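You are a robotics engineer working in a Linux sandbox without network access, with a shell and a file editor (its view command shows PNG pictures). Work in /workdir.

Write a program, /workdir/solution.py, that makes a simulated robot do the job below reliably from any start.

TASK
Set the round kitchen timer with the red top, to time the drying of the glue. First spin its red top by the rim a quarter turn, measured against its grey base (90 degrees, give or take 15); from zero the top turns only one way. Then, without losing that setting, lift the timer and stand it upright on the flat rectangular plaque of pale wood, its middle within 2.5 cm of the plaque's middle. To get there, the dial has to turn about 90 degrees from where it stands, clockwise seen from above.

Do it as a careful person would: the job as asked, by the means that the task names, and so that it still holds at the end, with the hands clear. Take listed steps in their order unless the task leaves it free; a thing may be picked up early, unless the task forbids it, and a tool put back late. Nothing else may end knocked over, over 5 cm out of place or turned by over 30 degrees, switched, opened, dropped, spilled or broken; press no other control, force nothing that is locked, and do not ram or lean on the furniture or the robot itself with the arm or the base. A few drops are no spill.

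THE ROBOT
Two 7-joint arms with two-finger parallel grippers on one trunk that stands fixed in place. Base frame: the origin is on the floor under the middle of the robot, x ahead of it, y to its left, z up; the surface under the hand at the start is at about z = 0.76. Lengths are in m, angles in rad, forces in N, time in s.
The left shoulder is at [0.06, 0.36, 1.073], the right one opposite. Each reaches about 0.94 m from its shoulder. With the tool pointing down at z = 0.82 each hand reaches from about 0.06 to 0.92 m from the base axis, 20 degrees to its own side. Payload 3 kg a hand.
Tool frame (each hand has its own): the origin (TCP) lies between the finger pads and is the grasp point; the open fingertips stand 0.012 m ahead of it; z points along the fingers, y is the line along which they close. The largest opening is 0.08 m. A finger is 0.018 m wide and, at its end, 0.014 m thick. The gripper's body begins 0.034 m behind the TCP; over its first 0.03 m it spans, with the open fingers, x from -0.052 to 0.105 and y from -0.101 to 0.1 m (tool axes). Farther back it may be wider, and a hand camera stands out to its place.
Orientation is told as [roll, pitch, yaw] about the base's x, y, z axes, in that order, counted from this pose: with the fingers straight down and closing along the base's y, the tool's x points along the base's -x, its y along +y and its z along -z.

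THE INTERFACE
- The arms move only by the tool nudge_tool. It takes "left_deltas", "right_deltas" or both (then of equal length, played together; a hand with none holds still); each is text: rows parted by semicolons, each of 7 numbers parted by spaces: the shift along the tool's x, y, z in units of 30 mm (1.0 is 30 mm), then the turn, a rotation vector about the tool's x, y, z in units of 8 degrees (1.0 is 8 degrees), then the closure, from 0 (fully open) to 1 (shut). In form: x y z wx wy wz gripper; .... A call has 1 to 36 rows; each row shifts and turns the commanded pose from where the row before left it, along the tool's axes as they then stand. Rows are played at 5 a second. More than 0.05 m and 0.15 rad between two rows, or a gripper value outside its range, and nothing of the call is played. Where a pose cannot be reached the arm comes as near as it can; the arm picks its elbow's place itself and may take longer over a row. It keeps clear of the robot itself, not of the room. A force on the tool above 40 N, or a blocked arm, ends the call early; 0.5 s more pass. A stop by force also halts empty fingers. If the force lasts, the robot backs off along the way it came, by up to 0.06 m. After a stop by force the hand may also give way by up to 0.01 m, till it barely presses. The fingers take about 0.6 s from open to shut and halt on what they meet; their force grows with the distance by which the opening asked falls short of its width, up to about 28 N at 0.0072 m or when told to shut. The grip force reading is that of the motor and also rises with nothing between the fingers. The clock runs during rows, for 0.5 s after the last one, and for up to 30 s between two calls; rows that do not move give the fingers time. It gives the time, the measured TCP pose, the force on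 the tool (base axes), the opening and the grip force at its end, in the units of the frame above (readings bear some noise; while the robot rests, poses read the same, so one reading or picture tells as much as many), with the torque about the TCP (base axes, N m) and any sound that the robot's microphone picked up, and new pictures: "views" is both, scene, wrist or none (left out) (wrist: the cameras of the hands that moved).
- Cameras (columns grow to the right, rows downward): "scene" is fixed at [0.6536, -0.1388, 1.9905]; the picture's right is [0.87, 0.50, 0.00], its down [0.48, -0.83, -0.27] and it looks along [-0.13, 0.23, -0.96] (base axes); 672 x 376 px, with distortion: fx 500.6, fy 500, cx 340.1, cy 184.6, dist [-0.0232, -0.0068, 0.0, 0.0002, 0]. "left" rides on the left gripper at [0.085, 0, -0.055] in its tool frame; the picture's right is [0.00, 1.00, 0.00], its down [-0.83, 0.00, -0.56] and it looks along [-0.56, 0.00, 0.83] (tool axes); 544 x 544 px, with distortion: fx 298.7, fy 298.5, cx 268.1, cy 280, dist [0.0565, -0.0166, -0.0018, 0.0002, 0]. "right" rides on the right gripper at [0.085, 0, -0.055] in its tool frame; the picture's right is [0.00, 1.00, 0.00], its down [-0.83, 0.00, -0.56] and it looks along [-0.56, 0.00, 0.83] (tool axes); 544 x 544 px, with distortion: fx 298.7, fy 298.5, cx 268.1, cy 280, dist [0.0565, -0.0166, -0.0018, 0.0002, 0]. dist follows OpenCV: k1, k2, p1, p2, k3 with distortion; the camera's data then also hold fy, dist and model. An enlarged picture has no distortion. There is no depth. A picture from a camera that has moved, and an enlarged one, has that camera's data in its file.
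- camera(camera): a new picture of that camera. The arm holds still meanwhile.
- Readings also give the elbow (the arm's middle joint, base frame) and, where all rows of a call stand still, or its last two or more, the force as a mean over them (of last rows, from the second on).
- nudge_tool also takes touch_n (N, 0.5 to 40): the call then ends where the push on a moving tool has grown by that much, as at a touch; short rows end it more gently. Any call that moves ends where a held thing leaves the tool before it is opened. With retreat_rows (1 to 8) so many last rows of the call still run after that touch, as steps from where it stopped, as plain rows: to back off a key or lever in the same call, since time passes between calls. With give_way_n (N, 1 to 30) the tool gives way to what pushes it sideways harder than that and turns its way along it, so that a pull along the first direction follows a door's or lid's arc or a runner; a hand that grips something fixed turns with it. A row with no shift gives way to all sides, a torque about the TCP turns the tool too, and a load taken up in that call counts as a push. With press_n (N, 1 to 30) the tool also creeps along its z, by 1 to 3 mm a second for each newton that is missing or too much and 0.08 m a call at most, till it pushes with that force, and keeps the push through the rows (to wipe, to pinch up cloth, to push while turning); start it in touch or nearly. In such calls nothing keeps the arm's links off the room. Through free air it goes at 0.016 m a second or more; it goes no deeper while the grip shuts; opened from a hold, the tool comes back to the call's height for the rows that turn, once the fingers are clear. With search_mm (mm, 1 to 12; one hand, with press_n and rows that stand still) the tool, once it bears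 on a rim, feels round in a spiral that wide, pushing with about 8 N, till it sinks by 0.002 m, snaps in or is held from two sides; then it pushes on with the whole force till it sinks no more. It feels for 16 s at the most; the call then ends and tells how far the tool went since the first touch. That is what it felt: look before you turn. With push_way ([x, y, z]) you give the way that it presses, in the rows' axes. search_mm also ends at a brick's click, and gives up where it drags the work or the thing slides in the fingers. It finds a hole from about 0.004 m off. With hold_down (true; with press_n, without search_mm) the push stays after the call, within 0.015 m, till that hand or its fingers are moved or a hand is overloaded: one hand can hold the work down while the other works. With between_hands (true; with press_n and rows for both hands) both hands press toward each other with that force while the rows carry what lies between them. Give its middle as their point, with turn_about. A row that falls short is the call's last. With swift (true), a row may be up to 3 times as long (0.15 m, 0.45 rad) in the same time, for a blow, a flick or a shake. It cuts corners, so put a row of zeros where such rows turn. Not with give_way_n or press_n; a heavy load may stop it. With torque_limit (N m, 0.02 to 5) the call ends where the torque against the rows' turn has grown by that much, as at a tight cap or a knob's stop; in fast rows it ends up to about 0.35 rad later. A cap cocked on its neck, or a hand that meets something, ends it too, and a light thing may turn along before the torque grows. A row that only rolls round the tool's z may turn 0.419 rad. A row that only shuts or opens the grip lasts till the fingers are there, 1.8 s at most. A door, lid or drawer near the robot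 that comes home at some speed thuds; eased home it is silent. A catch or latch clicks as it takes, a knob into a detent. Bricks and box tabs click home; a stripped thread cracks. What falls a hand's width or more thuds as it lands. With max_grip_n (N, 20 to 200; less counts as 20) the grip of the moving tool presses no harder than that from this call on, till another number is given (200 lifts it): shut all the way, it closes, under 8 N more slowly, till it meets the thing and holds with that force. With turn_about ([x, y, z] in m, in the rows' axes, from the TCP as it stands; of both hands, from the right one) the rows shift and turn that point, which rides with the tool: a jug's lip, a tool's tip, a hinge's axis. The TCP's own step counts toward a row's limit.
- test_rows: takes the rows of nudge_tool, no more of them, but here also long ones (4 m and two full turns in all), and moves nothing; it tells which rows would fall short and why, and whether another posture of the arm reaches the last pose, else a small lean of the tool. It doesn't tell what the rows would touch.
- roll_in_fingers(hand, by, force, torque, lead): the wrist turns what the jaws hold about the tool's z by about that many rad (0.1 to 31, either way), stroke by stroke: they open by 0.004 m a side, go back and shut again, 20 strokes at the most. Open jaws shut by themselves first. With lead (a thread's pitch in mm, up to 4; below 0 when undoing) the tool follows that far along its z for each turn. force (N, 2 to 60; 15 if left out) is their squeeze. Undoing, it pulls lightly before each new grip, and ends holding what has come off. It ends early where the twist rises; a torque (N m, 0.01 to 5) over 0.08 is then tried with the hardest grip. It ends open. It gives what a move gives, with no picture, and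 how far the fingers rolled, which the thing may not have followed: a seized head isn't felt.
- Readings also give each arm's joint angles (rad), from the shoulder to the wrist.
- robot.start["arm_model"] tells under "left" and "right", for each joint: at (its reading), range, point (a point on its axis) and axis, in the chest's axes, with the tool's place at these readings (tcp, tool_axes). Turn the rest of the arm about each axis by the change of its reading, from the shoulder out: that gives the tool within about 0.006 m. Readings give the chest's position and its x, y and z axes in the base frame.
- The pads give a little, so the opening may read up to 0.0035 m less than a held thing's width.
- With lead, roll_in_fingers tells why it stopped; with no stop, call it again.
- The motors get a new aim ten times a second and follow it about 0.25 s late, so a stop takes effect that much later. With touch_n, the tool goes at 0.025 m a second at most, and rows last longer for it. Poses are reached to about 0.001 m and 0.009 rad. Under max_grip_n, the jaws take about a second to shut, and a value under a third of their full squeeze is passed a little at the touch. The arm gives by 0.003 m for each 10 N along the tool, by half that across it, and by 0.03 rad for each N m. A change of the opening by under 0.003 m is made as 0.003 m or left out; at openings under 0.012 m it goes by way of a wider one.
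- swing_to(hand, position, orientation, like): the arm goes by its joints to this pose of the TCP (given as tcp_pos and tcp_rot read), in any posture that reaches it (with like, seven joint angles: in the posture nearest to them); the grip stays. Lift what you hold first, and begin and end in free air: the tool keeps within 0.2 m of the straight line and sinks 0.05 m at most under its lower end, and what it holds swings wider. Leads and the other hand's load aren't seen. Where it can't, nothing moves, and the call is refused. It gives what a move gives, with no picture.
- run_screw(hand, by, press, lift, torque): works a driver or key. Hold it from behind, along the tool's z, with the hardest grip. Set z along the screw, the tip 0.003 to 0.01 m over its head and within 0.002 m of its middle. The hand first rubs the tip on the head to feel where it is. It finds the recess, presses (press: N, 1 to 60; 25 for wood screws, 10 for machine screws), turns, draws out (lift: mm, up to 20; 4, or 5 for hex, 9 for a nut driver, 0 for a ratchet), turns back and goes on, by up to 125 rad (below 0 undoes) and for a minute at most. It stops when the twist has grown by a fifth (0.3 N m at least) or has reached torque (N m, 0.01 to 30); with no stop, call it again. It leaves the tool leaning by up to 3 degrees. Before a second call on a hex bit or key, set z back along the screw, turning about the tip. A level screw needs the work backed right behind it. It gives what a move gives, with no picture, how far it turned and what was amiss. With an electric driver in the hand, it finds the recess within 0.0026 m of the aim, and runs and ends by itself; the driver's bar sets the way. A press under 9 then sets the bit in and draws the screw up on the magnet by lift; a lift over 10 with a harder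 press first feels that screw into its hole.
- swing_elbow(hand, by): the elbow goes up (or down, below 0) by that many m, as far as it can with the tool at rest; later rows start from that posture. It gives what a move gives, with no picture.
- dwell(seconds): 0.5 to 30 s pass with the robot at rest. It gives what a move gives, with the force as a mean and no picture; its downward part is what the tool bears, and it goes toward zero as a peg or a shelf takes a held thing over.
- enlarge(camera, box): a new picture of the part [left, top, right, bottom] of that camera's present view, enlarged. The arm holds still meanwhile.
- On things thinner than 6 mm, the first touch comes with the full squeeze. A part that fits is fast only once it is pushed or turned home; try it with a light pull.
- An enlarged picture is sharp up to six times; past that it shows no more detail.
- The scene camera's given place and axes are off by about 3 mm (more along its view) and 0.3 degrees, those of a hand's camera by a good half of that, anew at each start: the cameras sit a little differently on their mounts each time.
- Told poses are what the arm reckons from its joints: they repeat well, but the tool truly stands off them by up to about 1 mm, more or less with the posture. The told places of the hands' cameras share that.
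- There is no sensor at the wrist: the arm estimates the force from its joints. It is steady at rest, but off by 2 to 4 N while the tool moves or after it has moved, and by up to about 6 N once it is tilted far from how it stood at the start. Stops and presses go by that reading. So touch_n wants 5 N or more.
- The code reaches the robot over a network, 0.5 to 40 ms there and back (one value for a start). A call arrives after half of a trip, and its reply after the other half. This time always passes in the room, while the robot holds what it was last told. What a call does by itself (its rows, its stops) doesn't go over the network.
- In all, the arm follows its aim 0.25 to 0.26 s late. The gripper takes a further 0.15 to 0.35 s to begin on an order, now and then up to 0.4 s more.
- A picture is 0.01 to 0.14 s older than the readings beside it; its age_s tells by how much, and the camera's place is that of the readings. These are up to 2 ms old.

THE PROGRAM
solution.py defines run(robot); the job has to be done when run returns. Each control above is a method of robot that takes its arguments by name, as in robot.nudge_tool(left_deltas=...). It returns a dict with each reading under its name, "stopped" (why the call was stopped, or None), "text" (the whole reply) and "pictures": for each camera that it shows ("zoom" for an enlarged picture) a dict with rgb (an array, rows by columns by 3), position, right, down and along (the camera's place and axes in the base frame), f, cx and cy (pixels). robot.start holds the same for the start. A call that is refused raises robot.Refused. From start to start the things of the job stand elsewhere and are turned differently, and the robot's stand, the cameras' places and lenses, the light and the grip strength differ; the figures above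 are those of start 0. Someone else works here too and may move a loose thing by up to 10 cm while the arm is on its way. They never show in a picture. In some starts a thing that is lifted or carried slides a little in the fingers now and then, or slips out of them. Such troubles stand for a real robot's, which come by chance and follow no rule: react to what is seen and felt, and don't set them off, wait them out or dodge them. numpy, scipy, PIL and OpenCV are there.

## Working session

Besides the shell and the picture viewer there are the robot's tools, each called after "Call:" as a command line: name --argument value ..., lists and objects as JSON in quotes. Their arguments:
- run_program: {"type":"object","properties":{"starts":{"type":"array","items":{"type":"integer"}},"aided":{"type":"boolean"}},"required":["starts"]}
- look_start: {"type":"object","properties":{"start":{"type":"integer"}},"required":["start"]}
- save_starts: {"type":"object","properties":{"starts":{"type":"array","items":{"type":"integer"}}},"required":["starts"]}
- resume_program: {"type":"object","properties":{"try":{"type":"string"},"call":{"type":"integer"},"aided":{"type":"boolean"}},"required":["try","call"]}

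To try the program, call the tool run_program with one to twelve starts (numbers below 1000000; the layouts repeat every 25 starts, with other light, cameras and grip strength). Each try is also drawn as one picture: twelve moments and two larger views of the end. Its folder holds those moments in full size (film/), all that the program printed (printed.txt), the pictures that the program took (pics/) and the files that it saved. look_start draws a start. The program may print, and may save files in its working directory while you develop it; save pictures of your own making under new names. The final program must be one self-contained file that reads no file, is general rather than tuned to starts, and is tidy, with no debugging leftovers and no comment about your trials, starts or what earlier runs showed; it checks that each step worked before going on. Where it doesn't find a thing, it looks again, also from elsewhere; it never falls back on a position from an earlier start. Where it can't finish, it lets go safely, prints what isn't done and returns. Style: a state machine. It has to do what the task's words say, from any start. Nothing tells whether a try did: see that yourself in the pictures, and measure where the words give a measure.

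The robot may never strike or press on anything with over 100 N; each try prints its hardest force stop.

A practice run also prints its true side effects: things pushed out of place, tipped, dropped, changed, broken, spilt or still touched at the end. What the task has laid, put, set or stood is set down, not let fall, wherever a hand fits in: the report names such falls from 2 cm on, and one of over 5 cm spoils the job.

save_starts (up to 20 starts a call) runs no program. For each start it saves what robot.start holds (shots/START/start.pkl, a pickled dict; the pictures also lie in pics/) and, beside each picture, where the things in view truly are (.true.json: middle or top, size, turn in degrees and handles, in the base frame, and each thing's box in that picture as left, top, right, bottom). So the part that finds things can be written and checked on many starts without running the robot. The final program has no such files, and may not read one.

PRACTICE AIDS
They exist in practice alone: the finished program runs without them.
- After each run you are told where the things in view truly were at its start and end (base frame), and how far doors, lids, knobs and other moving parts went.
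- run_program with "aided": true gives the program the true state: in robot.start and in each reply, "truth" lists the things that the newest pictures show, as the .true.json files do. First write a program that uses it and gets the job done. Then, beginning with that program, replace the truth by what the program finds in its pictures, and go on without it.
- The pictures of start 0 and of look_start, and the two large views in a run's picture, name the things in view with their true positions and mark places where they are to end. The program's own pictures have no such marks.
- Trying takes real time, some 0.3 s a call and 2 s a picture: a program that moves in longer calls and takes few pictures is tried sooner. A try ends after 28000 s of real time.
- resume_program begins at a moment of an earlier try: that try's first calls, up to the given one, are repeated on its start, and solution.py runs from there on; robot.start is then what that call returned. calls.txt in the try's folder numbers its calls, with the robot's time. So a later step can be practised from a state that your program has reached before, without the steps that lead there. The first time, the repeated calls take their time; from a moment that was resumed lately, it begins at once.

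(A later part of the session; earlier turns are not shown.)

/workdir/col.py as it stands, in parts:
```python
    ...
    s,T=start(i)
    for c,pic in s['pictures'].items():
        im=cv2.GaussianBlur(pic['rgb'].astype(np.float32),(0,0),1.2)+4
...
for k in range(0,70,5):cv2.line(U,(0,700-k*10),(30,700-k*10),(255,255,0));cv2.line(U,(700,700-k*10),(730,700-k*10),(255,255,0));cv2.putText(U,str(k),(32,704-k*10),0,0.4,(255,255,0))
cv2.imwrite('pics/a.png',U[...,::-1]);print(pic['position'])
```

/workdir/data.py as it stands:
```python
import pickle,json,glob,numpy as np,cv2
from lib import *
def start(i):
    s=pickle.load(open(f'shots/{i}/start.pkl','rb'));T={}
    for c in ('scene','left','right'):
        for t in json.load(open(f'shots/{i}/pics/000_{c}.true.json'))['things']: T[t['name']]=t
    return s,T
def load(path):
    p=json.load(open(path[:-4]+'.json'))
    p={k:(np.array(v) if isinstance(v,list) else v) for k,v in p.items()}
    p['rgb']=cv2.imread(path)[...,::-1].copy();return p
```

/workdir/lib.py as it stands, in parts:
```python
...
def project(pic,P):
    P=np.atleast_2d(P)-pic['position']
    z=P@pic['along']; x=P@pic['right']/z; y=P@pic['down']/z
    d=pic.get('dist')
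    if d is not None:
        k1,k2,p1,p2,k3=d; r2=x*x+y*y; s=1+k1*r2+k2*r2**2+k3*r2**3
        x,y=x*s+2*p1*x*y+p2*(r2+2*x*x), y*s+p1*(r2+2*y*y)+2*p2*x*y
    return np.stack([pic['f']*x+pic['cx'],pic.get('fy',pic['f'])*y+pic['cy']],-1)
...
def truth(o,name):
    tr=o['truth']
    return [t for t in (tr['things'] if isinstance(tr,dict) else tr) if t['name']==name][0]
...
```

Call:
run_program --starts '[0,13,16,19]' --aided true

```text
start 0: the program ran to its end; ended at 52 s after 35 calls; force stops 0; side effects: none; picture: runs/008_start0/film.png
truly, at the start (base frame, m): dial middle [0.581, 0.292, 0.808], turned to 0.0 degrees (shut 0.0, open 355.0); kitchen timer middle [0.581, 0.292, 0.777], turned -124.0 degrees; wooden plaque middle [0.465, -0.042, 0.764], turned 173.0 degrees; glass mixing mat middle [0.763, 0.268, 0.762], turned -90.0 degrees; low spacer block middle [0.763, 0.401, 0.768], turned -97.0 degrees
truly, at the end (base frame, m): dial middle [0.465, -0.043, 0.817], turned to 0.0 degrees (shut 0.0, open 355.0); kitchen timer middle [0.465, -0.043, 0.786], turned -124.0 degrees; wooden plaque middle [0.465, -0.042, 0.764], turned 173.0 degrees; wooden craft stick middle [0.76, 0.105, 0.761], turned -4.0 degrees; sanding block middle [0.83, -0.18, 0.775], turned 0.0 degrees
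truly, parts that move: dial turns from 0 (shut) to 355 (open) degrees: 0 at the start, 0 to 0 on the way, 0 at the end
 -0.11, 0.05] gap 0.0612 27.8 None
left t42.4 err [ 0.0003 -0.0009  0.0001] p [0.5808 0.2913 0.8247] [0.0, 0.0, -0.134] F [-0.5, 0.1, -2.5] T [-0.03, -0.1, -0.04] gap 0.0612 28.1 None
   truth [('dial', [0.581, 0.292, 0.838], None, 0.0, None), ('kitchen timer', [0.581, 0.292, 0.807], -124.0, None, 0), ('wooden plaque', [0.465, -0.042, 0.764], 173.0, None, 0)]
left t44.6 err [ 0.0001  0.     -0.0005] p [0.5231 0.125  0.8245] [0.002, 0.0, -0.134] F [0.0, 2.3, -0.9] T [-0.24, 0.17, 0.09] gap 0.0612 27.9 None
   truth [('dial', [0.524, 0.125, 0.838], None, 0.0, None), ('kitchen timer', [0.524, 0.125, 0.807], -124.0, None, 0), ('wooden plaque', [0.465, -0.042, 0.764], 173.0, None, 0)]
left t46.7 err [ 0.0003  0.0008 -0.0007] p [ 0.4653 -0.0412  0.8243] [0.002, 0.002, -0.134] F [-1.7, 2.6, 0.2] T [-0.25, -0.15, 0.04] gap 0.0612 28.1 None
   truth [('dial', [0.466, -0.041, 0.838], None, 0.0, None), ('kitchen timer', [0.466, -0.041, 0.807], -124.0, None, 0), ('wooden plaque', [0.465, -0.042, 0.764], 173.0, None, 0)]
left t48.8 err [ 0.     -0.0015  0.0056] p [ 0.465  -0.0435  0.8036] [0.0, 0.0, -0.134] F [-0.9, 0.2, 1.5] T [0.07, -0.01, 0.25] gap 0.0612 28.1 stopped in row 7 (left hand): the force on the tool changed by as much as was asked; the commanded pose now lies on the row's line, as far along as the tool got
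   truth [('dial', [0.466, -0.043, 0.817], None, 0.0, None), ('kitchen timer', [0.466, -0.043, 0.786], -124.0, None, 0), ('wooden plaque', [0.465, -0.042, 0.764], 173.0, None, 0)]
left t49.9 err [-0.0006  0.0012 -0.0001] p [ 0.4644 -0.0423  0.8035] [0.0, 0.0, -0.134] F [-0.8, 0.4, 1.3] T [0.08, -0.01, 0.25] gap 0.0801 0.1 None
   truth [('dial', [0.465, -0.043, 0.817], None, 0.0, None), ('kitchen timer', [0.465, -0.043, 0.786], -124.0, None, 0), ('wooden plaque', [0.465, -0.042, 0.764], 173.0, None, 0)]
left t51.1 err [ 0.0005  0.     -0.0003] p [ 0.4649 -0.0423  0.8632] [0.0, 0.0, -0.134] F [-1.6, 2.5, -0.6] T [-0.31, -0.12, 0.11] gap 0.0801 0.1 None
   truth [('dial', [0.465, -0.043, 0.817], None, 0.0, None), ('kitchen timer', [0.465, -0.043, 0.786], -124.0, None, 0), ('wooden plaque', [0.465, -0.042, 0.764], 173.0, None, 0)]
left t52.0 err [-0.0003 -0.0003  0.0003] p [ 0.4646 -0.0426  0.9435] [0.0, 0.0, -0.134] F [-0.3, 1.1, -0.9] T [-0.23, 0.03, 0.07] gap 0.0801 0.0 None
   truth [('dial', [0.465, -0.043, 0.817], None, 0.0, None), ('kitchen timer', [0.465, -0.043, 0.786], -124.0, None, 0), ('wooden plaque', [0.465, -0.042, 0.764], 173.0, None, 0)]

start 13: the program ran to its end; ended at 50 s after 36 calls; force stops 0; side effects: none; picture: runs/008_start13/film.png
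truly, at the start (base frame, m): dial middle [0.487, 0.284, 0.808], turned to 0.0 degrees (shut 0.0, open 355.0); kitchen timer middle [0.487, 0.284, 0.777], turned 162.0 degrees; wooden plaque middle [0.426, -0.028, 0.764], turned 124.0 degrees; wooden craft stick middle [0.71, 0.055, 0.761], turned -4.0 degrees; low spacer block middle [0.713, 0.351, 0.768], turned -97.0 degrees; large wooden heart middle [0.859, -0.01, 0.761], turned -85.0 degrees; sanding block middle [0.78, -0.23, 0.775], turned 0.0 degrees; vintage label card middle [0.77, 0.412, 0.76], turned -91.0 degrees; glass mixing mat middle [0.713, 0.218, 0.762], turned -90.0 degrees; coral ranunculus middle [0.806, 0.455, 0.777], turned -90.0 degrees; pen cap middle [0.894, 0.11, 0.765], turned -180.0 degrees; white daisy middle [0.817, 0.425, 0.769], turned -90.0 degrees; art brush middle [0.92, -0.1, 0.765], turned 0.0 degrees; art brush middle [0.92, -0.128, 0.765], turned 0.0 degrees; art brush middle [0.92, -0.156, 0.765], turned 0.0 degrees; black fine-liner pen middle [0.893, 0.165, 0.765], turned -180.0 degrees
truly, at the end (base frame, m): dial middle [0.427, -0.029, 0.817], turned to 0.0 degrees (shut 0.0, open 355.0); kitchen timer middle [0.427, -0.029, 0.786], turned 160.0 degrees; wooden plaque middle [0.427, -0.029, 0.764], turned 124.0 degrees; wooden craft stick middle [0.71, 0.055, 0.761], turned -4.0 degrees; glass mixing mat middle [0.713, 0.218, 0.762], turned -90.0 degrees; sanding block middle [0.78, -0.23, 0.775], turned 0.0 degrees
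truly, parts that move: dial turns from 0 (shut) to 355 (open) degrees: 0 at the start, 0 to 0 on the way, 0 at the end
 [-0.07, -0.17, 0.04] gap 0.0614 28.8 None
left t41.2 err [-0.0002 -0.0002 -0.0002] p [0.426  0.2701 0.8253] [0.0, 0.002, -0.246] F [0.3, -0.5, -2.6] T [-0.03, -0.03, -0.16] gap 0.0614 29.4 None
   truth [('dial', [0.426, 0.27, 0.838], None, 0.0, None), ('kitchen timer', [0.426, 0.27, 0.807], 160.0, None, 0), ('wooden plaque', [0.426, -0.028, 0.764], 124.0, None, 0)]
left t43.0 err [ 0.0003 -0.0005  0.001 ] p [0.4263 0.1205 0.826 ] [0.0, 0.002, -0.244] F [-0.4, 0.4, -1.1] T [-0.19, -0.06, -0.09] gap 0.0614 29.4 None
   truth [('dial', [0.426, 0.12, 0.838], None, 0.0, None), ('kitchen timer', [0.426, 0.121, 0.808], 160.0, None, 0), ('wooden plaque', [0.426, -0.028, 0.764], 124.0, None, 0)]
left t44.7 err [0.0003 0.0005 0.0001] p [ 0.4263 -0.0275  0.8251] [0.0, 0.001, -0.244] F [-1.6, 1.3, 0.0] T [-0.32, -0.19, -0.01] gap 0.0614 29.4 None
   truth [('dial', [0.427, -0.027, 0.837], None, 0.0, None), ('kitchen timer', [0.426, -0.027, 0.807], 160.0, None, 0), ('wooden plaque', [0.426, -0.028, 0.764], 124.0, None, 0)]
left t46.8 err [ 0.0005 -0.0007  0.0066] p [ 0.4265 -0.0287  0.8046] [0.0, -0.003, -0.246] F [-0.7, -0.2, 0.7] T [-0.01, 0.04, 0.02] gap 0.0614 28.9 stopped in row 7 (left hand): the force on the tool changed by as much as was asked; the commanded pose now lies on the row's line, as far along as the tool got
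   truth [('dial', [0.427, -0.029, 0.817], None, 0.0, None), ('kitchen timer', [0.427, -0.029, 0.786], 160.0, None, 0), ('wooden plaque', [0.427, -0.029, 0.764], 124.0, None, 0)]
left t47.7 err [0. 0. 0.] p [ 0.4265 -0.0287  0.8046] [0.0, -0.003, -0.246] F [-0.5, -0.7, -0.1] T [0.01, 0.02, 0.03] gap 0.08 0.1 None
   truth [('dial', [0.427, -0.029, 0.817], None, 0.0, None), ('kitchen timer', [0.427, -0.029, 0.786], 160.0, None, 0), ('wooden plaque', [0.427, -0.029, 0.764], 124.0, None, 0)]
left t49.0 err [-0.0012  0.0015 -0.0007] p [ 0.4253 -0.0272  0.8639] [0.0, -0.003, -0.246] F [-0.6, -0.5, -0.8] T [-0.07, -0.04, -0.27] gap 0.08 0.1 None
   truth [('dial', [0.427, -0.029, 0.817], None, 0.0, None), ('kitchen timer', [0.427, -0.029, 0.786], 160.0, None, 0), ('wooden plaque', [0.427, -0.029, 0.764], 124.0, None, 0)]
left t49.9 err [ 0.0001 -0.0006  0.0009] p [ 0.4254 -0.0278  0.9448] [-0.001, -0.005, -0.244] F [-0.3, -0.5, -0.1] T [0.02, -0.17, -0.13] gap 0.08 0.1 None
   truth [('dial', [0.427, -0.029, 0.817], None, 0.0, None), ('kitchen timer', [0.427, -0.029, 0.786], 160.0, None, 0), ('wooden plaque', [0.427, -0.029, 0.764], 124.0, None, 0)]

start 16: the program ran to its end; ended at 46 s after 35 calls; force stops 0; side effects: none; picture: runs/008_start16/film.png
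truly, at the start (base frame, m): dial middle [0.549, -0.093, 0.808], turned to 0.0 degrees (shut 0.0, open 355.0); kitchen timer middle [0.549, -0.093, 0.777], turned 126.0 degrees; wooden plaque middle [0.441, -0.248, 0.764], turned 54.0 degrees; wooden craft stick middle [0.71, 0.005, 0.761], turned -4.0 degrees; glass mixing mat middle [0.713, 0.168, 0.762], turned -90.0 degrees; sanding block middle [0.78, -0.28, 0.775], turned 0.0 degrees; low spacer block middle [0.713, 0.301, 0.768], turned -97.0 degrees
truly, at the end (base frame, m): dial middle [0.44, -0.248, 0.817], turned to 0.0 degrees (shut 0.0, open 355.0); kitchen timer middle [0.44, -0.248, 0.786], turned 126.0 degrees; wooden plaque middle [0.441, -0.248, 0.764], turned 54.0 degrees; sanding block middle [0.78, -0.28, 0.775], turned 0.0 degrees; wooden craft stick middle [0.71, 0.005, 0.761], turned -4.0 degrees
truly, parts that move: dial turns from 0 (shut) to 355 (open) degrees: 0 at the start, 0 to 0 on the way, 0 at the end
15, 0.1] gap 0.0614 25.4 None
right t37.9 err [-0.0001 -0.0003 -0.0007] p [ 0.5489 -0.0935  0.825 ] [-0.005, 0.005, 0.505] F [2.5, -0.9, -2.1] T [0.18, 0.26, 0.07] gap 0.0614 25.1 None
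   truth [('dial', [0.549, -0.093, 0.837], None, 0.0, None), ('kitchen timer', [0.549, -0.093, 0.807], 126.0, None, 0), ('wooden plaque', [0.441, -0.248, 0.764], 54.0, None, 0)]
right t39.2 err [-0.0004  0.0007  0.0005] p [ 0.4946 -0.1698  0.8255] [-0.005, 0.005, 0.505] F [2.0, 0.8, -1.5] T [-0.16, 0.29, -0.16] gap 0.0614 25.1 None
   truth [('dial', [0.495, -0.17, 0.838], None, 0.0, None), ('kitchen timer', [0.495, -0.17, 0.807], 126.0, None, 0), ('wooden plaque', [0.441, -0.248, 0.764], 54.0, None, 0)]
right t40.6 err [ 0.0001 -0.0004 -0.0007] p [ 0.4411 -0.2484  0.8243] [-0.005, 0.005, 0.505] F [1.4, 0.4, -1.7] T [-0.07, 0.29, -0.21] gap 0.0614 24.7 None
   truth [('dial', [0.441, -0.248, 0.837], None, 0.0, None), ('kitchen timer', [0.441, -0.248, 0.806], 126.0, None, 0), ('wooden plaque', [0.441, -0.248, 0.764], 54.0, None, 0)]
right t42.5 err [0.0002 0.0006 0.0068] p [ 0.4412 -0.2474  0.8048] [-0.005, 0.006, 0.506] F [1.4, 1.3, -1.0] T [-0.29, 0.17, 0.0] gap 0.0611 24.8 stopped in row 7 (right hand): the force on the tool changed by as much as was asked; the commanded pose now lies on the row's line, as far along as the tool got
   truth [('dial', [0.441, -0.247, 0.817], None, 0.0, None), ('kitchen timer', [0.441, -0.247, 0.787], 126.0, None, 0), ('wooden plaque', [0.441, -0.248, 0.764], 54.0, None, 0)]
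right t43.6 err [-0.0008 -0.0003 -0.0004] p [ 0.4404 -0.2477  0.8044] [-0.005, 0.006, 0.506] F [0.5, 1.7, 0.4] T [-0.3, 0.11, 0.04] gap 0.0799 0.1 None
   truth [('dial', [0.44, -0.248, 0.817], None, 0.0, None), ('kitchen timer', [0.44, -0.248, 0.786], 126.0, None, 0), ('wooden plaque', [0.441, -0.248, 0.764], 54.0, None, 0)]
right t44.9 err [-0.0006 -0.0006 -0.0007] p [ 0.4398 -0.2483  0.8637] [-0.003, 0.006, 0.506] F [0.4, 0.7, -0.7] T [-0.03, 0.09, -0.17] gap 0.0799 0.0 None
   truth [('dial', [0.44, -0.248, 0.817], None, 0.0, None), ('kitchen timer', [0.44, -0.248, 0.786], 126.0, None, 0), ('wooden plaque', [0.441, -0.248, 0.764], 54.0, None, 0)]
right t45.8 err [0.0011 0.     0.0004] p [ 0.4409 -0.2483  0.9441] [-0.003, 0.003, 0.504] F [0.6, 1.3, 1.3] T [-0.21, 0.25, 0.06] gap 0.0799 0.1 None
   truth [('dial', [0.44, -0.248, 0.817], None, 0.0, None), ('kitchen timer', [0.44, -0.248, 0.786], 126.0, None, 0), ('wooden plaque', [0.441, -0.248, 0.764], 54.0, None, 0)]

start 19: the program ran to its end; ended at 50 s after 35 calls; force stops 0; side effects: none; picture: runs/008_start19/film.png
truly, at the start (base frame, m): dial middle [0.57, 0.228, 0.808], turned to 0.0 degrees (shut 0.0, open 355.0); kitchen timer middle [0.57, 0.228, 0.777], turned 62.0 degrees; wooden plaque middle [0.426, -0.125, 0.764], turned 134.0 degrees; low spacer block middle [0.713, 0.351, 0.768], turned -97.0 degrees; glass mixing mat middle [0.713, 0.218, 0.762], turned -90.0 degrees; sanding block middle [0.78, -0.23, 0.775], turned 0.0 degrees; vintage label card middle [0.77, 0.412, 0.76], turned -91.0 degrees; wooden craft stick middle [0.71, 0.055, 0.761], turned -4.0 degrees; coral ranunculus middle [0.806, 0.455, 0.777], turned -90.0 degrees; white daisy middle [0.817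, 0.425, 0.769], turned -90.0 degrees; sprig of pearl buds middle [0.85, 0.324, 0.765], turned -90.0 degrees; rolled paper rose middle [0.869, 0.331, 0.768], turned -90.0 degrees; large wooden heart middle [0.859, -0.01, 0.761], turned -85.0 degrees; white rosebud middle [0.896, 0.342, 0.774], turned -90.0 degrees
truly, at the end (base frame, m): dial middle [0.426, -0.125, 0.817], turned to 1.4 degrees (shut 0.0, open 355.0); kitchen timer middle [0.426, -0.125, 0.786], turned 64.0 degrees; wooden plaque middle [0.427, -0.126, 0.764], turned 134.0 degrees; wooden craft stick middle [0.71, 0.055, 0.761], turned -4.0 degrees; sanding block middle [0.78, -0.23, 0.775], turned 0.0 degrees
truly, parts that move: dial turns from 0 (shut) to 355 (open) degrees: 0 at the start, 0 to 1.9 on the way, 1.4 at the end
11, -0.01, 0.15] gap 0.0614 39.3 None
left t40.6 err [ 0.0001 -0.0004  0.0001] p [0.5704 0.228  0.8242] [0.0, 0.0, -0.253] F [1.5, 0.8, -2.7] T [-0.21, 0.05, 0.0] gap 0.0614 38.5 None
   truth [('dial', [0.571, 0.228, 0.838], None, -0.0, None), ('kitchen timer', [0.57, 0.228, 0.807], 62.0, None, 0), ('wooden plaque', [0.426, -0.125, 0.764], 134.0, None, 0)]
left t42.8 err [ 0.0003 -0.0001 -0.0001] p [0.4983 0.0514 0.8249] [0.002, 0.0, -0.253] F [0.9, -1.3, -5.1] T [0.0, 0.12, 0.09] gap 0.0614 38.6 None
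   truth [('dial', [0.498, 0.052, 0.838], None, 0.0, None), ('kitchen timer', [0.498, 0.052, 0.808], 62.0, None, 0), ('wooden plaque', [0.426, -0.125, 0.764], 134.0, None, 0)]
left t44.9 err [ 0.0011 -0.0002  0.0009] p [ 0.4271 -0.1252  0.8259] [0.003, 0.0, -0.253] F [2.5, 1.7, -4.4] T [-0.24, 0.29, -0.02] gap 0.0614 39.1 None
   truth [('dial', [0.427, -0.125, 0.839], None, 0.0, None), ('kitchen timer', [0.427, -0.125, 0.809], 62.0, None, 0), ('wooden plaque', [0.426, -0.125, 0.764], 134.0, None, 0)]
left t47.1 err [-0.0005  0.      0.0053] p [ 0.4255 -0.125   0.8033] [0.002, 0.002, -0.253] F [0.9, -0.8, -3.0] T [-0.01, 0.03, 0.08] gap 0.0612 38.9 stopped in row 7 (left hand): the force on the tool changed by as much as was asked; the commanded pose now lies on the row's line, as far along as the tool got
   truth [('dial', [0.426, -0.125, 0.817], None, 1.9, None), ('kitchen timer', [0.426, -0.125, 0.786], 64.0, None, 0), ('wooden plaque', [0.427, -0.126, 0.764], 134.0, None, 0)]
left t48.0 err [ 0.     -0.0001  0.0001] p [ 0.4255 -0.1251  0.8034] [0.002, 0.002, -0.253] F [0.5, -0.7, -1.4] T [-0.03, -0.01, 0.08] gap 0.0799 0.1 None
   truth [('dial', [0.426, -0.125, 0.817], None, 1.6, None), ('kitchen timer', [0.426, -0.125, 0.786], 64.0, None, 0), ('wooden plaque', [0.427, -0.126, 0.764], 134.0, None, 0)]
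left t49.1 err [ 0.0003  0.0002 -0.0004] p [ 0.4258 -0.1249  0.863 ] [0.002, 0.002, -0.253] F [-1.1, 0.8, 0.6] T [-0.18, -0.21, -0.05] gap 0.0799 0.0 None
   truth [('dial', [0.426, -0.125, 0.817], None, 1.5, None), ('kitchen timer', [0.426, -0.125, 0.786], 64.0, None, 0), ('wooden plaque', [0.427, -0.126, 0.764], 134.0, None, 0)]
left t50.1 err [ 0.0001  0.0007 -0.0002] p [ 0.4259 -0.1242  0.9428] [0.0, 0.002, -0.253] F [1.9, -0.8, -2.6] T [0.02, 0.17, -0.01] gap 0.0799 0.2 None
   truth [('dial', [0.426, -0.125, 0.817], None, 1.4, None), ('kitchen timer', [0.426, -0.125, 0.786], 64.0, None, 0), ('wooden plaque', [0.427, -0.126, 0.764], 134.0, None, 0)]
```

```bash
cd /workdir; ls runs/008_start0; cat > v.py <<'E'
import pickle,sys,cv2,numpy as np
ims=[]
for r in sys.argv[1:]:
    rec=pickle.load(open(r+'/rec.pkl','rb'))
    seen=set()
    for tag,o in rec:
        for c,p in o['pictures'].items():
            if tag in('hover','zoom','open','shut','high') and tag in seen:continue
            if tag in ('open','shut'):continue
            seen.add(tag)
            im=np.zeros((390,390,3),np.uint8);q=cv2.resize(p['rgb'],(390,390*p['rgb'].shape[0]//p['rgb'].shape[1]),interpolation=cv2.INTER_AREA);im[:len(q)]=q
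            cv2.putText(im,tag+' '+c,(3,14),0,0.5,(255,255,0));ims.append(im)
while len(ims)%5:ims.append(ims[0]*0)
cv2.imwrite('pics/a.png',np.vstack([np.hstack(ims[i:i+5]) for i in range(0,len(ims),5)])[...,::-1])
E
python3 v.py runs/008_start13
```

```text
calls.txt
film
film.png
pics
printed.txt
rec.pkl
solution.py
```

View /workdir/pics/a.png

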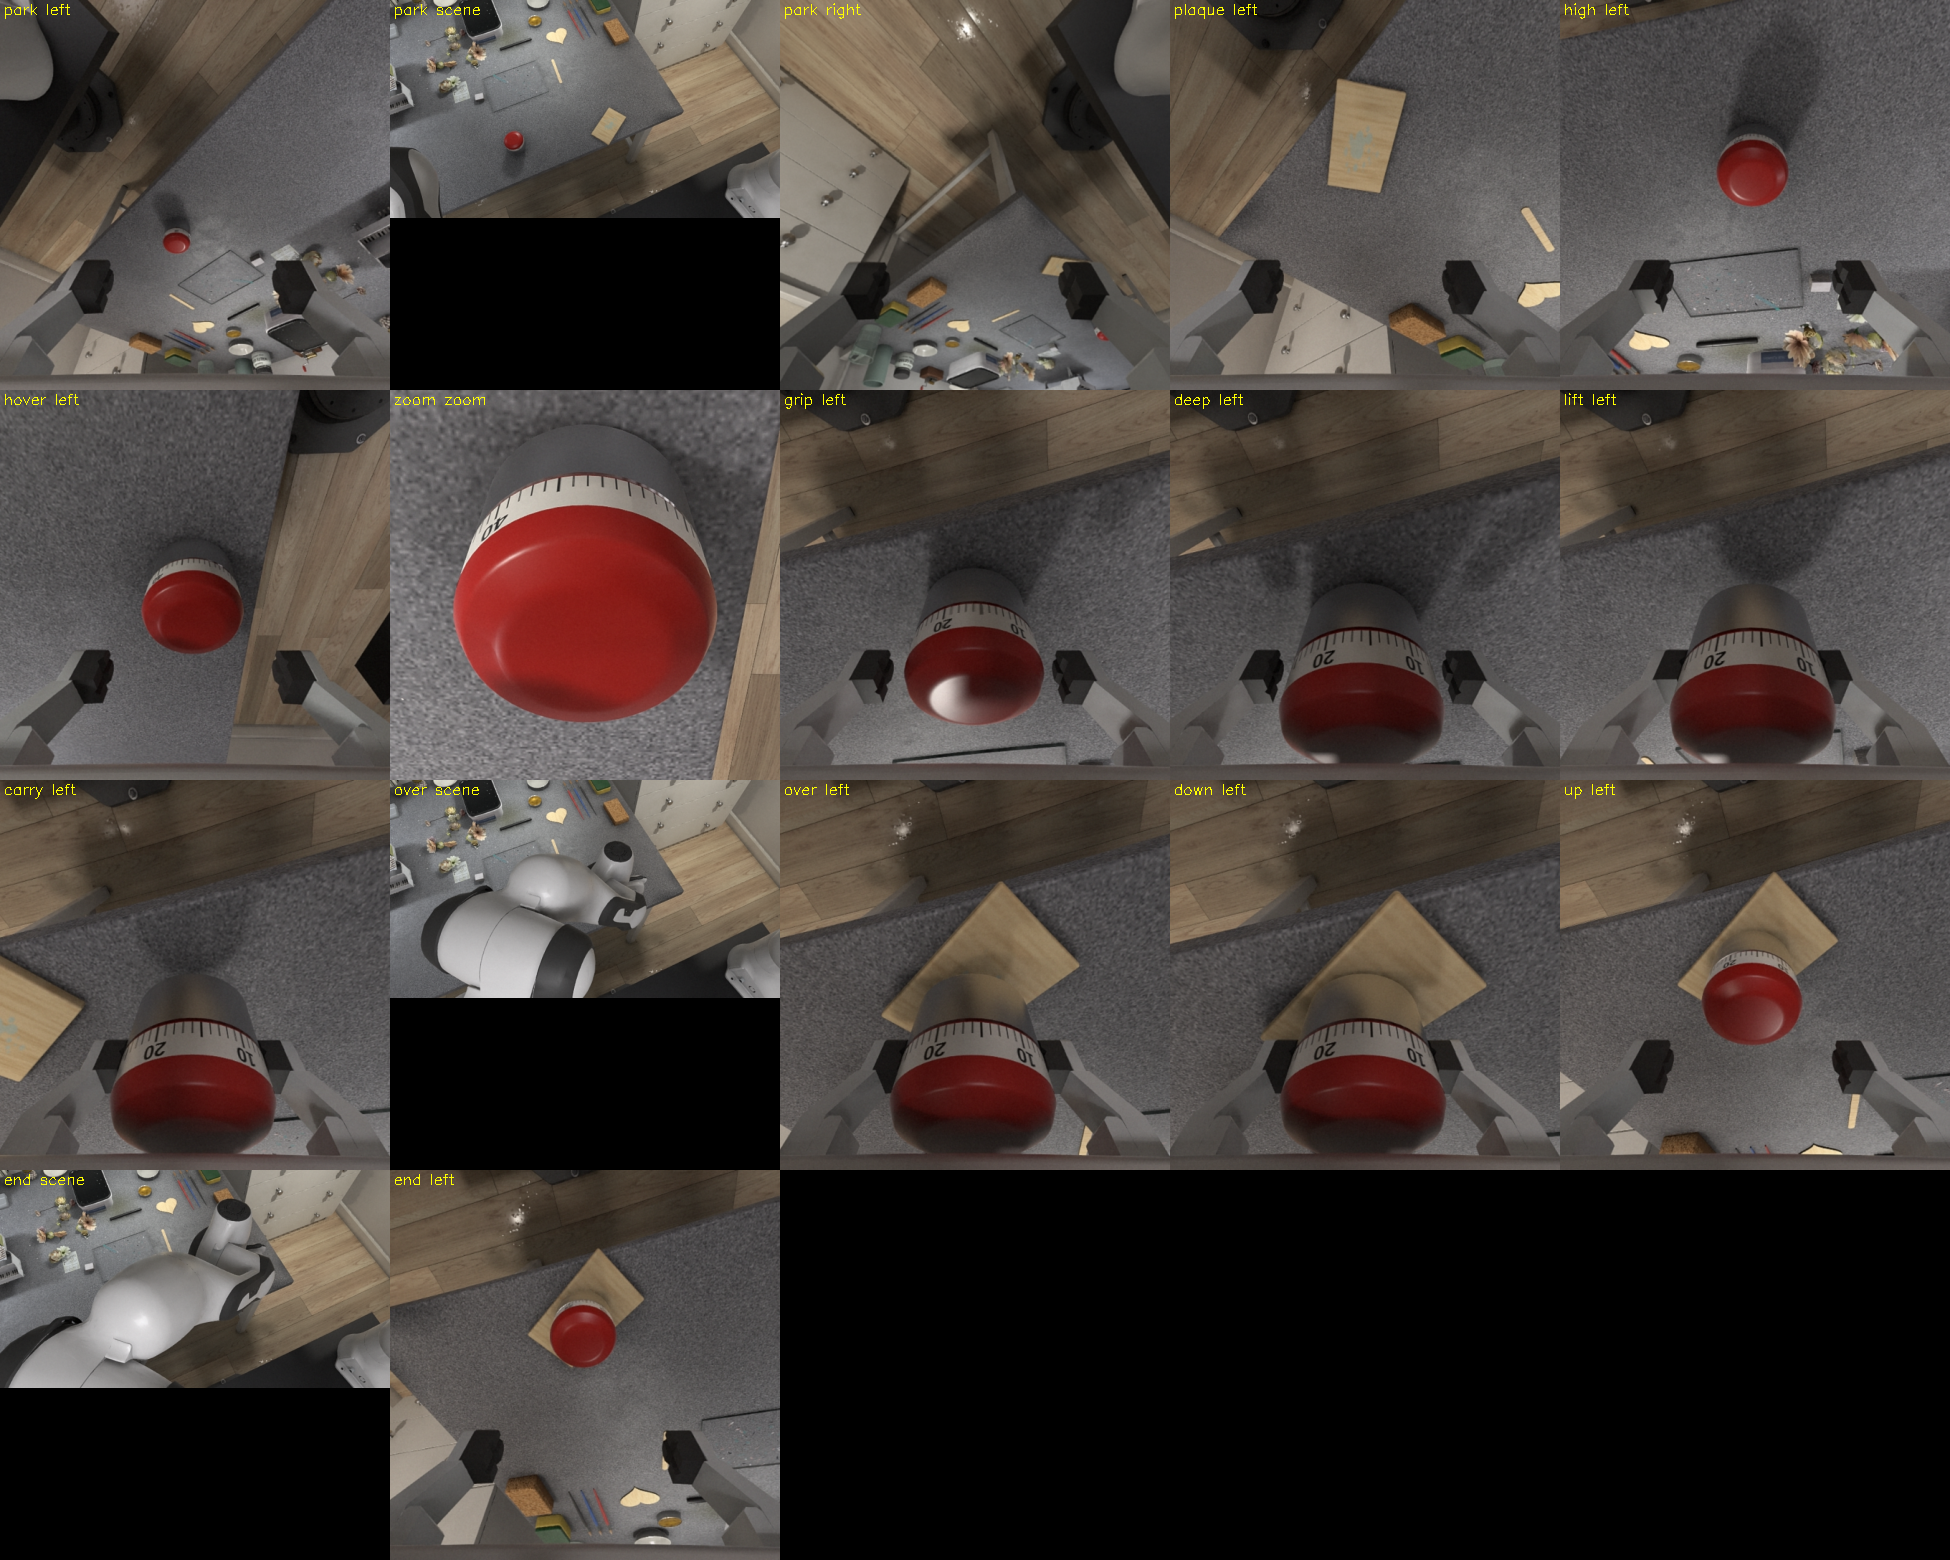

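```bash
cd /workdir; cat > cal.py <<'E'
from data import *
from scipy.optimize import least_squares
def redmask(rgb):
    im=cv2.GaussianBlur(rgb.astype(np.float32),(0,0),0.8)+6
    r=np.log(im[...,0]/np.maximum(im[...,1],im[...,2]))
    return r
A=np.linspace(0,2*np.pi,120,endpoint=False)
D=np.stack([np.cos(A[::2]),np.sin(A[::2])],1)
obs=[]
for k,i in enumerate((0,13,16,19)):
    for tag,o in pickle.load(open(f'runs/008_start{i}/rec.pkl','rb')):
        if tag not in('zoom','grip','high'):continue
        for c,p in o['pictures'].items():
            r=redmask(p['rgb'])
            m=(r>0.45).astype(np.uint8);s=max(3,int(p['f']/100)|1)
            m=cv2.morphologyEx(m,cv2.MORPH_OPEN,cv2.getStructuringElement(cv2.MORPH_ELLIPSE,(s+2,s+2)))
            cs=max(cv2.findContours(m,cv2.RETR_EXTERNAL,cv2.CHAIN_APPROX_NONE)[0],key=cv2.contourArea)[:,0]
            sup=(cs@D.T).max(0)+0.3
            t=truth(o,'kitchen timer')
            obs.append((k,tag,p,sup,np.array(t['centre'][:2]+[0.76]),t['yaw']))
def pts(prof):
    return np.vstack([np.stack([r*np.cos(A),r*np.sin(A),z+0*A],1) for r,z in prof])
def res(x):
    prof=[(x[0],0.0505),(x[1],x[2]),(x[3],x[4])];M=pts(prof);out=[]
    for k,tag,p,sup,c,yaw in obs:
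        e=x[5+6*k:11+6*k];q=dict(p)
        q['position']=p['position']+e[0]*p['right']+e[1]*p['down']+e[2]*p['along']
        out.append(((project(q,M+c+[e[3],e[4],0])@D.T).max(0)-sup)/p['f']*0.13*1000)
    for k in range(4): out.append(x[5+6*k:11+6*k]/np.array([.002,.002,.002,.0005,.0005,.001])*0.5)
    return np.concatenate(out)
x0=np.r_[0.0315,0.0285,0.0585,0.018,0.063,np.zeros(24)]
r=least_squares(res,x0,loss='soft_l1',f_scale=0.3,x_scale=0.001)
np.set_printoptions(precision=2,suppress=True,linewidth=200)
print(r.x[:5]*1000);print(r.x[5:].reshape(4,6)*1000)
f=r.fun[:60*len(obs)].reshape(-1,60)
for (k,tag,*_),v in zip(obs,f):print(k,tag,v.mean().round(2),v.std().round(2),abs(v).max().round(2))
# band mosaic
rows=[]
for k,tag,p,sup,c,yaw in obs:
    if tag!='zoom' or k not in(0,2):continue
    e=r.x[5+6*k:11+6*k];q=dict(p);q['position']=p['position']+e[0]*p['right']+e[1]*p['down']+e[2]*p['along'];c=c+[e[3],e[4],0]
    ph=np.radians(yaw-90+np.arange(-30,330,0.2));z=np.arange(0.053,0.022,-0.0001)[:200]
    R=r.x[0]
    P=np.stack([c[0]+R*np.cos(ph)[None]+0*z[:,None],c[1]+R*np.sin(ph)[None]+0*z[:,None],c[2]+z[:,None]+0*ph[None]],-1)
    uv=project(q,P.reshape(-1,3)).reshape(*P.shape[:2],2).astype(np.float32)
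    U=cv2.remap(p['rgb'],uv[...,0],uv[...,1],cv2.INTER_LINEAR)
    az=np.arctan2(*(p['position']-c)[1::-1]);U[:,np.cos(ph-az)<0.55]=0
    rows.append((k,U))
out=[]
for kk in (0,2):
    rr=[u for k,u in rows if k==kk]
    out+= [np.max(rr[0::2],0),np.max(rr[1::2],0)]
U=np.vstack(out)
for a in range(0,360,30):U[::4,(a+30)*5%1800]=(0,255,0)
cv2.imwrite('pics/a.png',U[...,::-1])
E
python3 cal.py
```

```text
[31.22 28.53 57.36 19.96 61.51]
[[-0.75  0.33  2.46 -1.87 -0.32  0.  ]
 [-0.32 -0.77 -3.56  0.71 -0.85  0.  ]
 [ 0.97  1.5  -5.25  0.17  0.67  0.  ]
 [ 0.23 -0.97 -2.22  0.4   0.35  0.  ]]
0 high 0.09 0.38 0.72
0 zoom 0.05 0.14 0.6
0 zoom -0.02 0.18 0.32
0 zoom 0.05 0.15 0.55
0 zoom -0.08 0.17 0.45
0 zoom -0.12 0.13 0.48
0 zoom -0.12 0.13 0.38
0 grip 0.43 0.67 2.94
1 high 0.04 0.28 0.59
1 zoom 0.01 0.12 0.31
1 zoom -0.05 0.12 0.33
1 zoom -0.01 0.11 0.31
1 zoom -0.02 0.09 0.32
1 zoom -0.11 0.17 0.5
1 zoom -0.05 0.08 0.24
1 grip 0.31 0.51 3.01
2 high 0.04 0.29 0.49
2 zoom -0.12 0.2 0.65
2 zoom -0.02 0.22 0.56
2 zoom -0.02 0.11 0.35
2 zoom -0.07 0.13 0.37
2 zoom -0.06 0.17 0.45
2 zoom -0.06 0.2 0.44
2 grip 0.58 1.12 5.0
3 high 0.09 0.39 1.09
3 zoom 0.06 0.2 0.68
3 zoom -0.03 0.22 0.46
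3 zoom -0.07 0.2 0.58
3 zoom -0.06 0.16 0.29
3 zoom 0.05 0.15 0.42
3 zoom -0.02 0.08 0.24
3 grip 0.27 0.78 3.14
```

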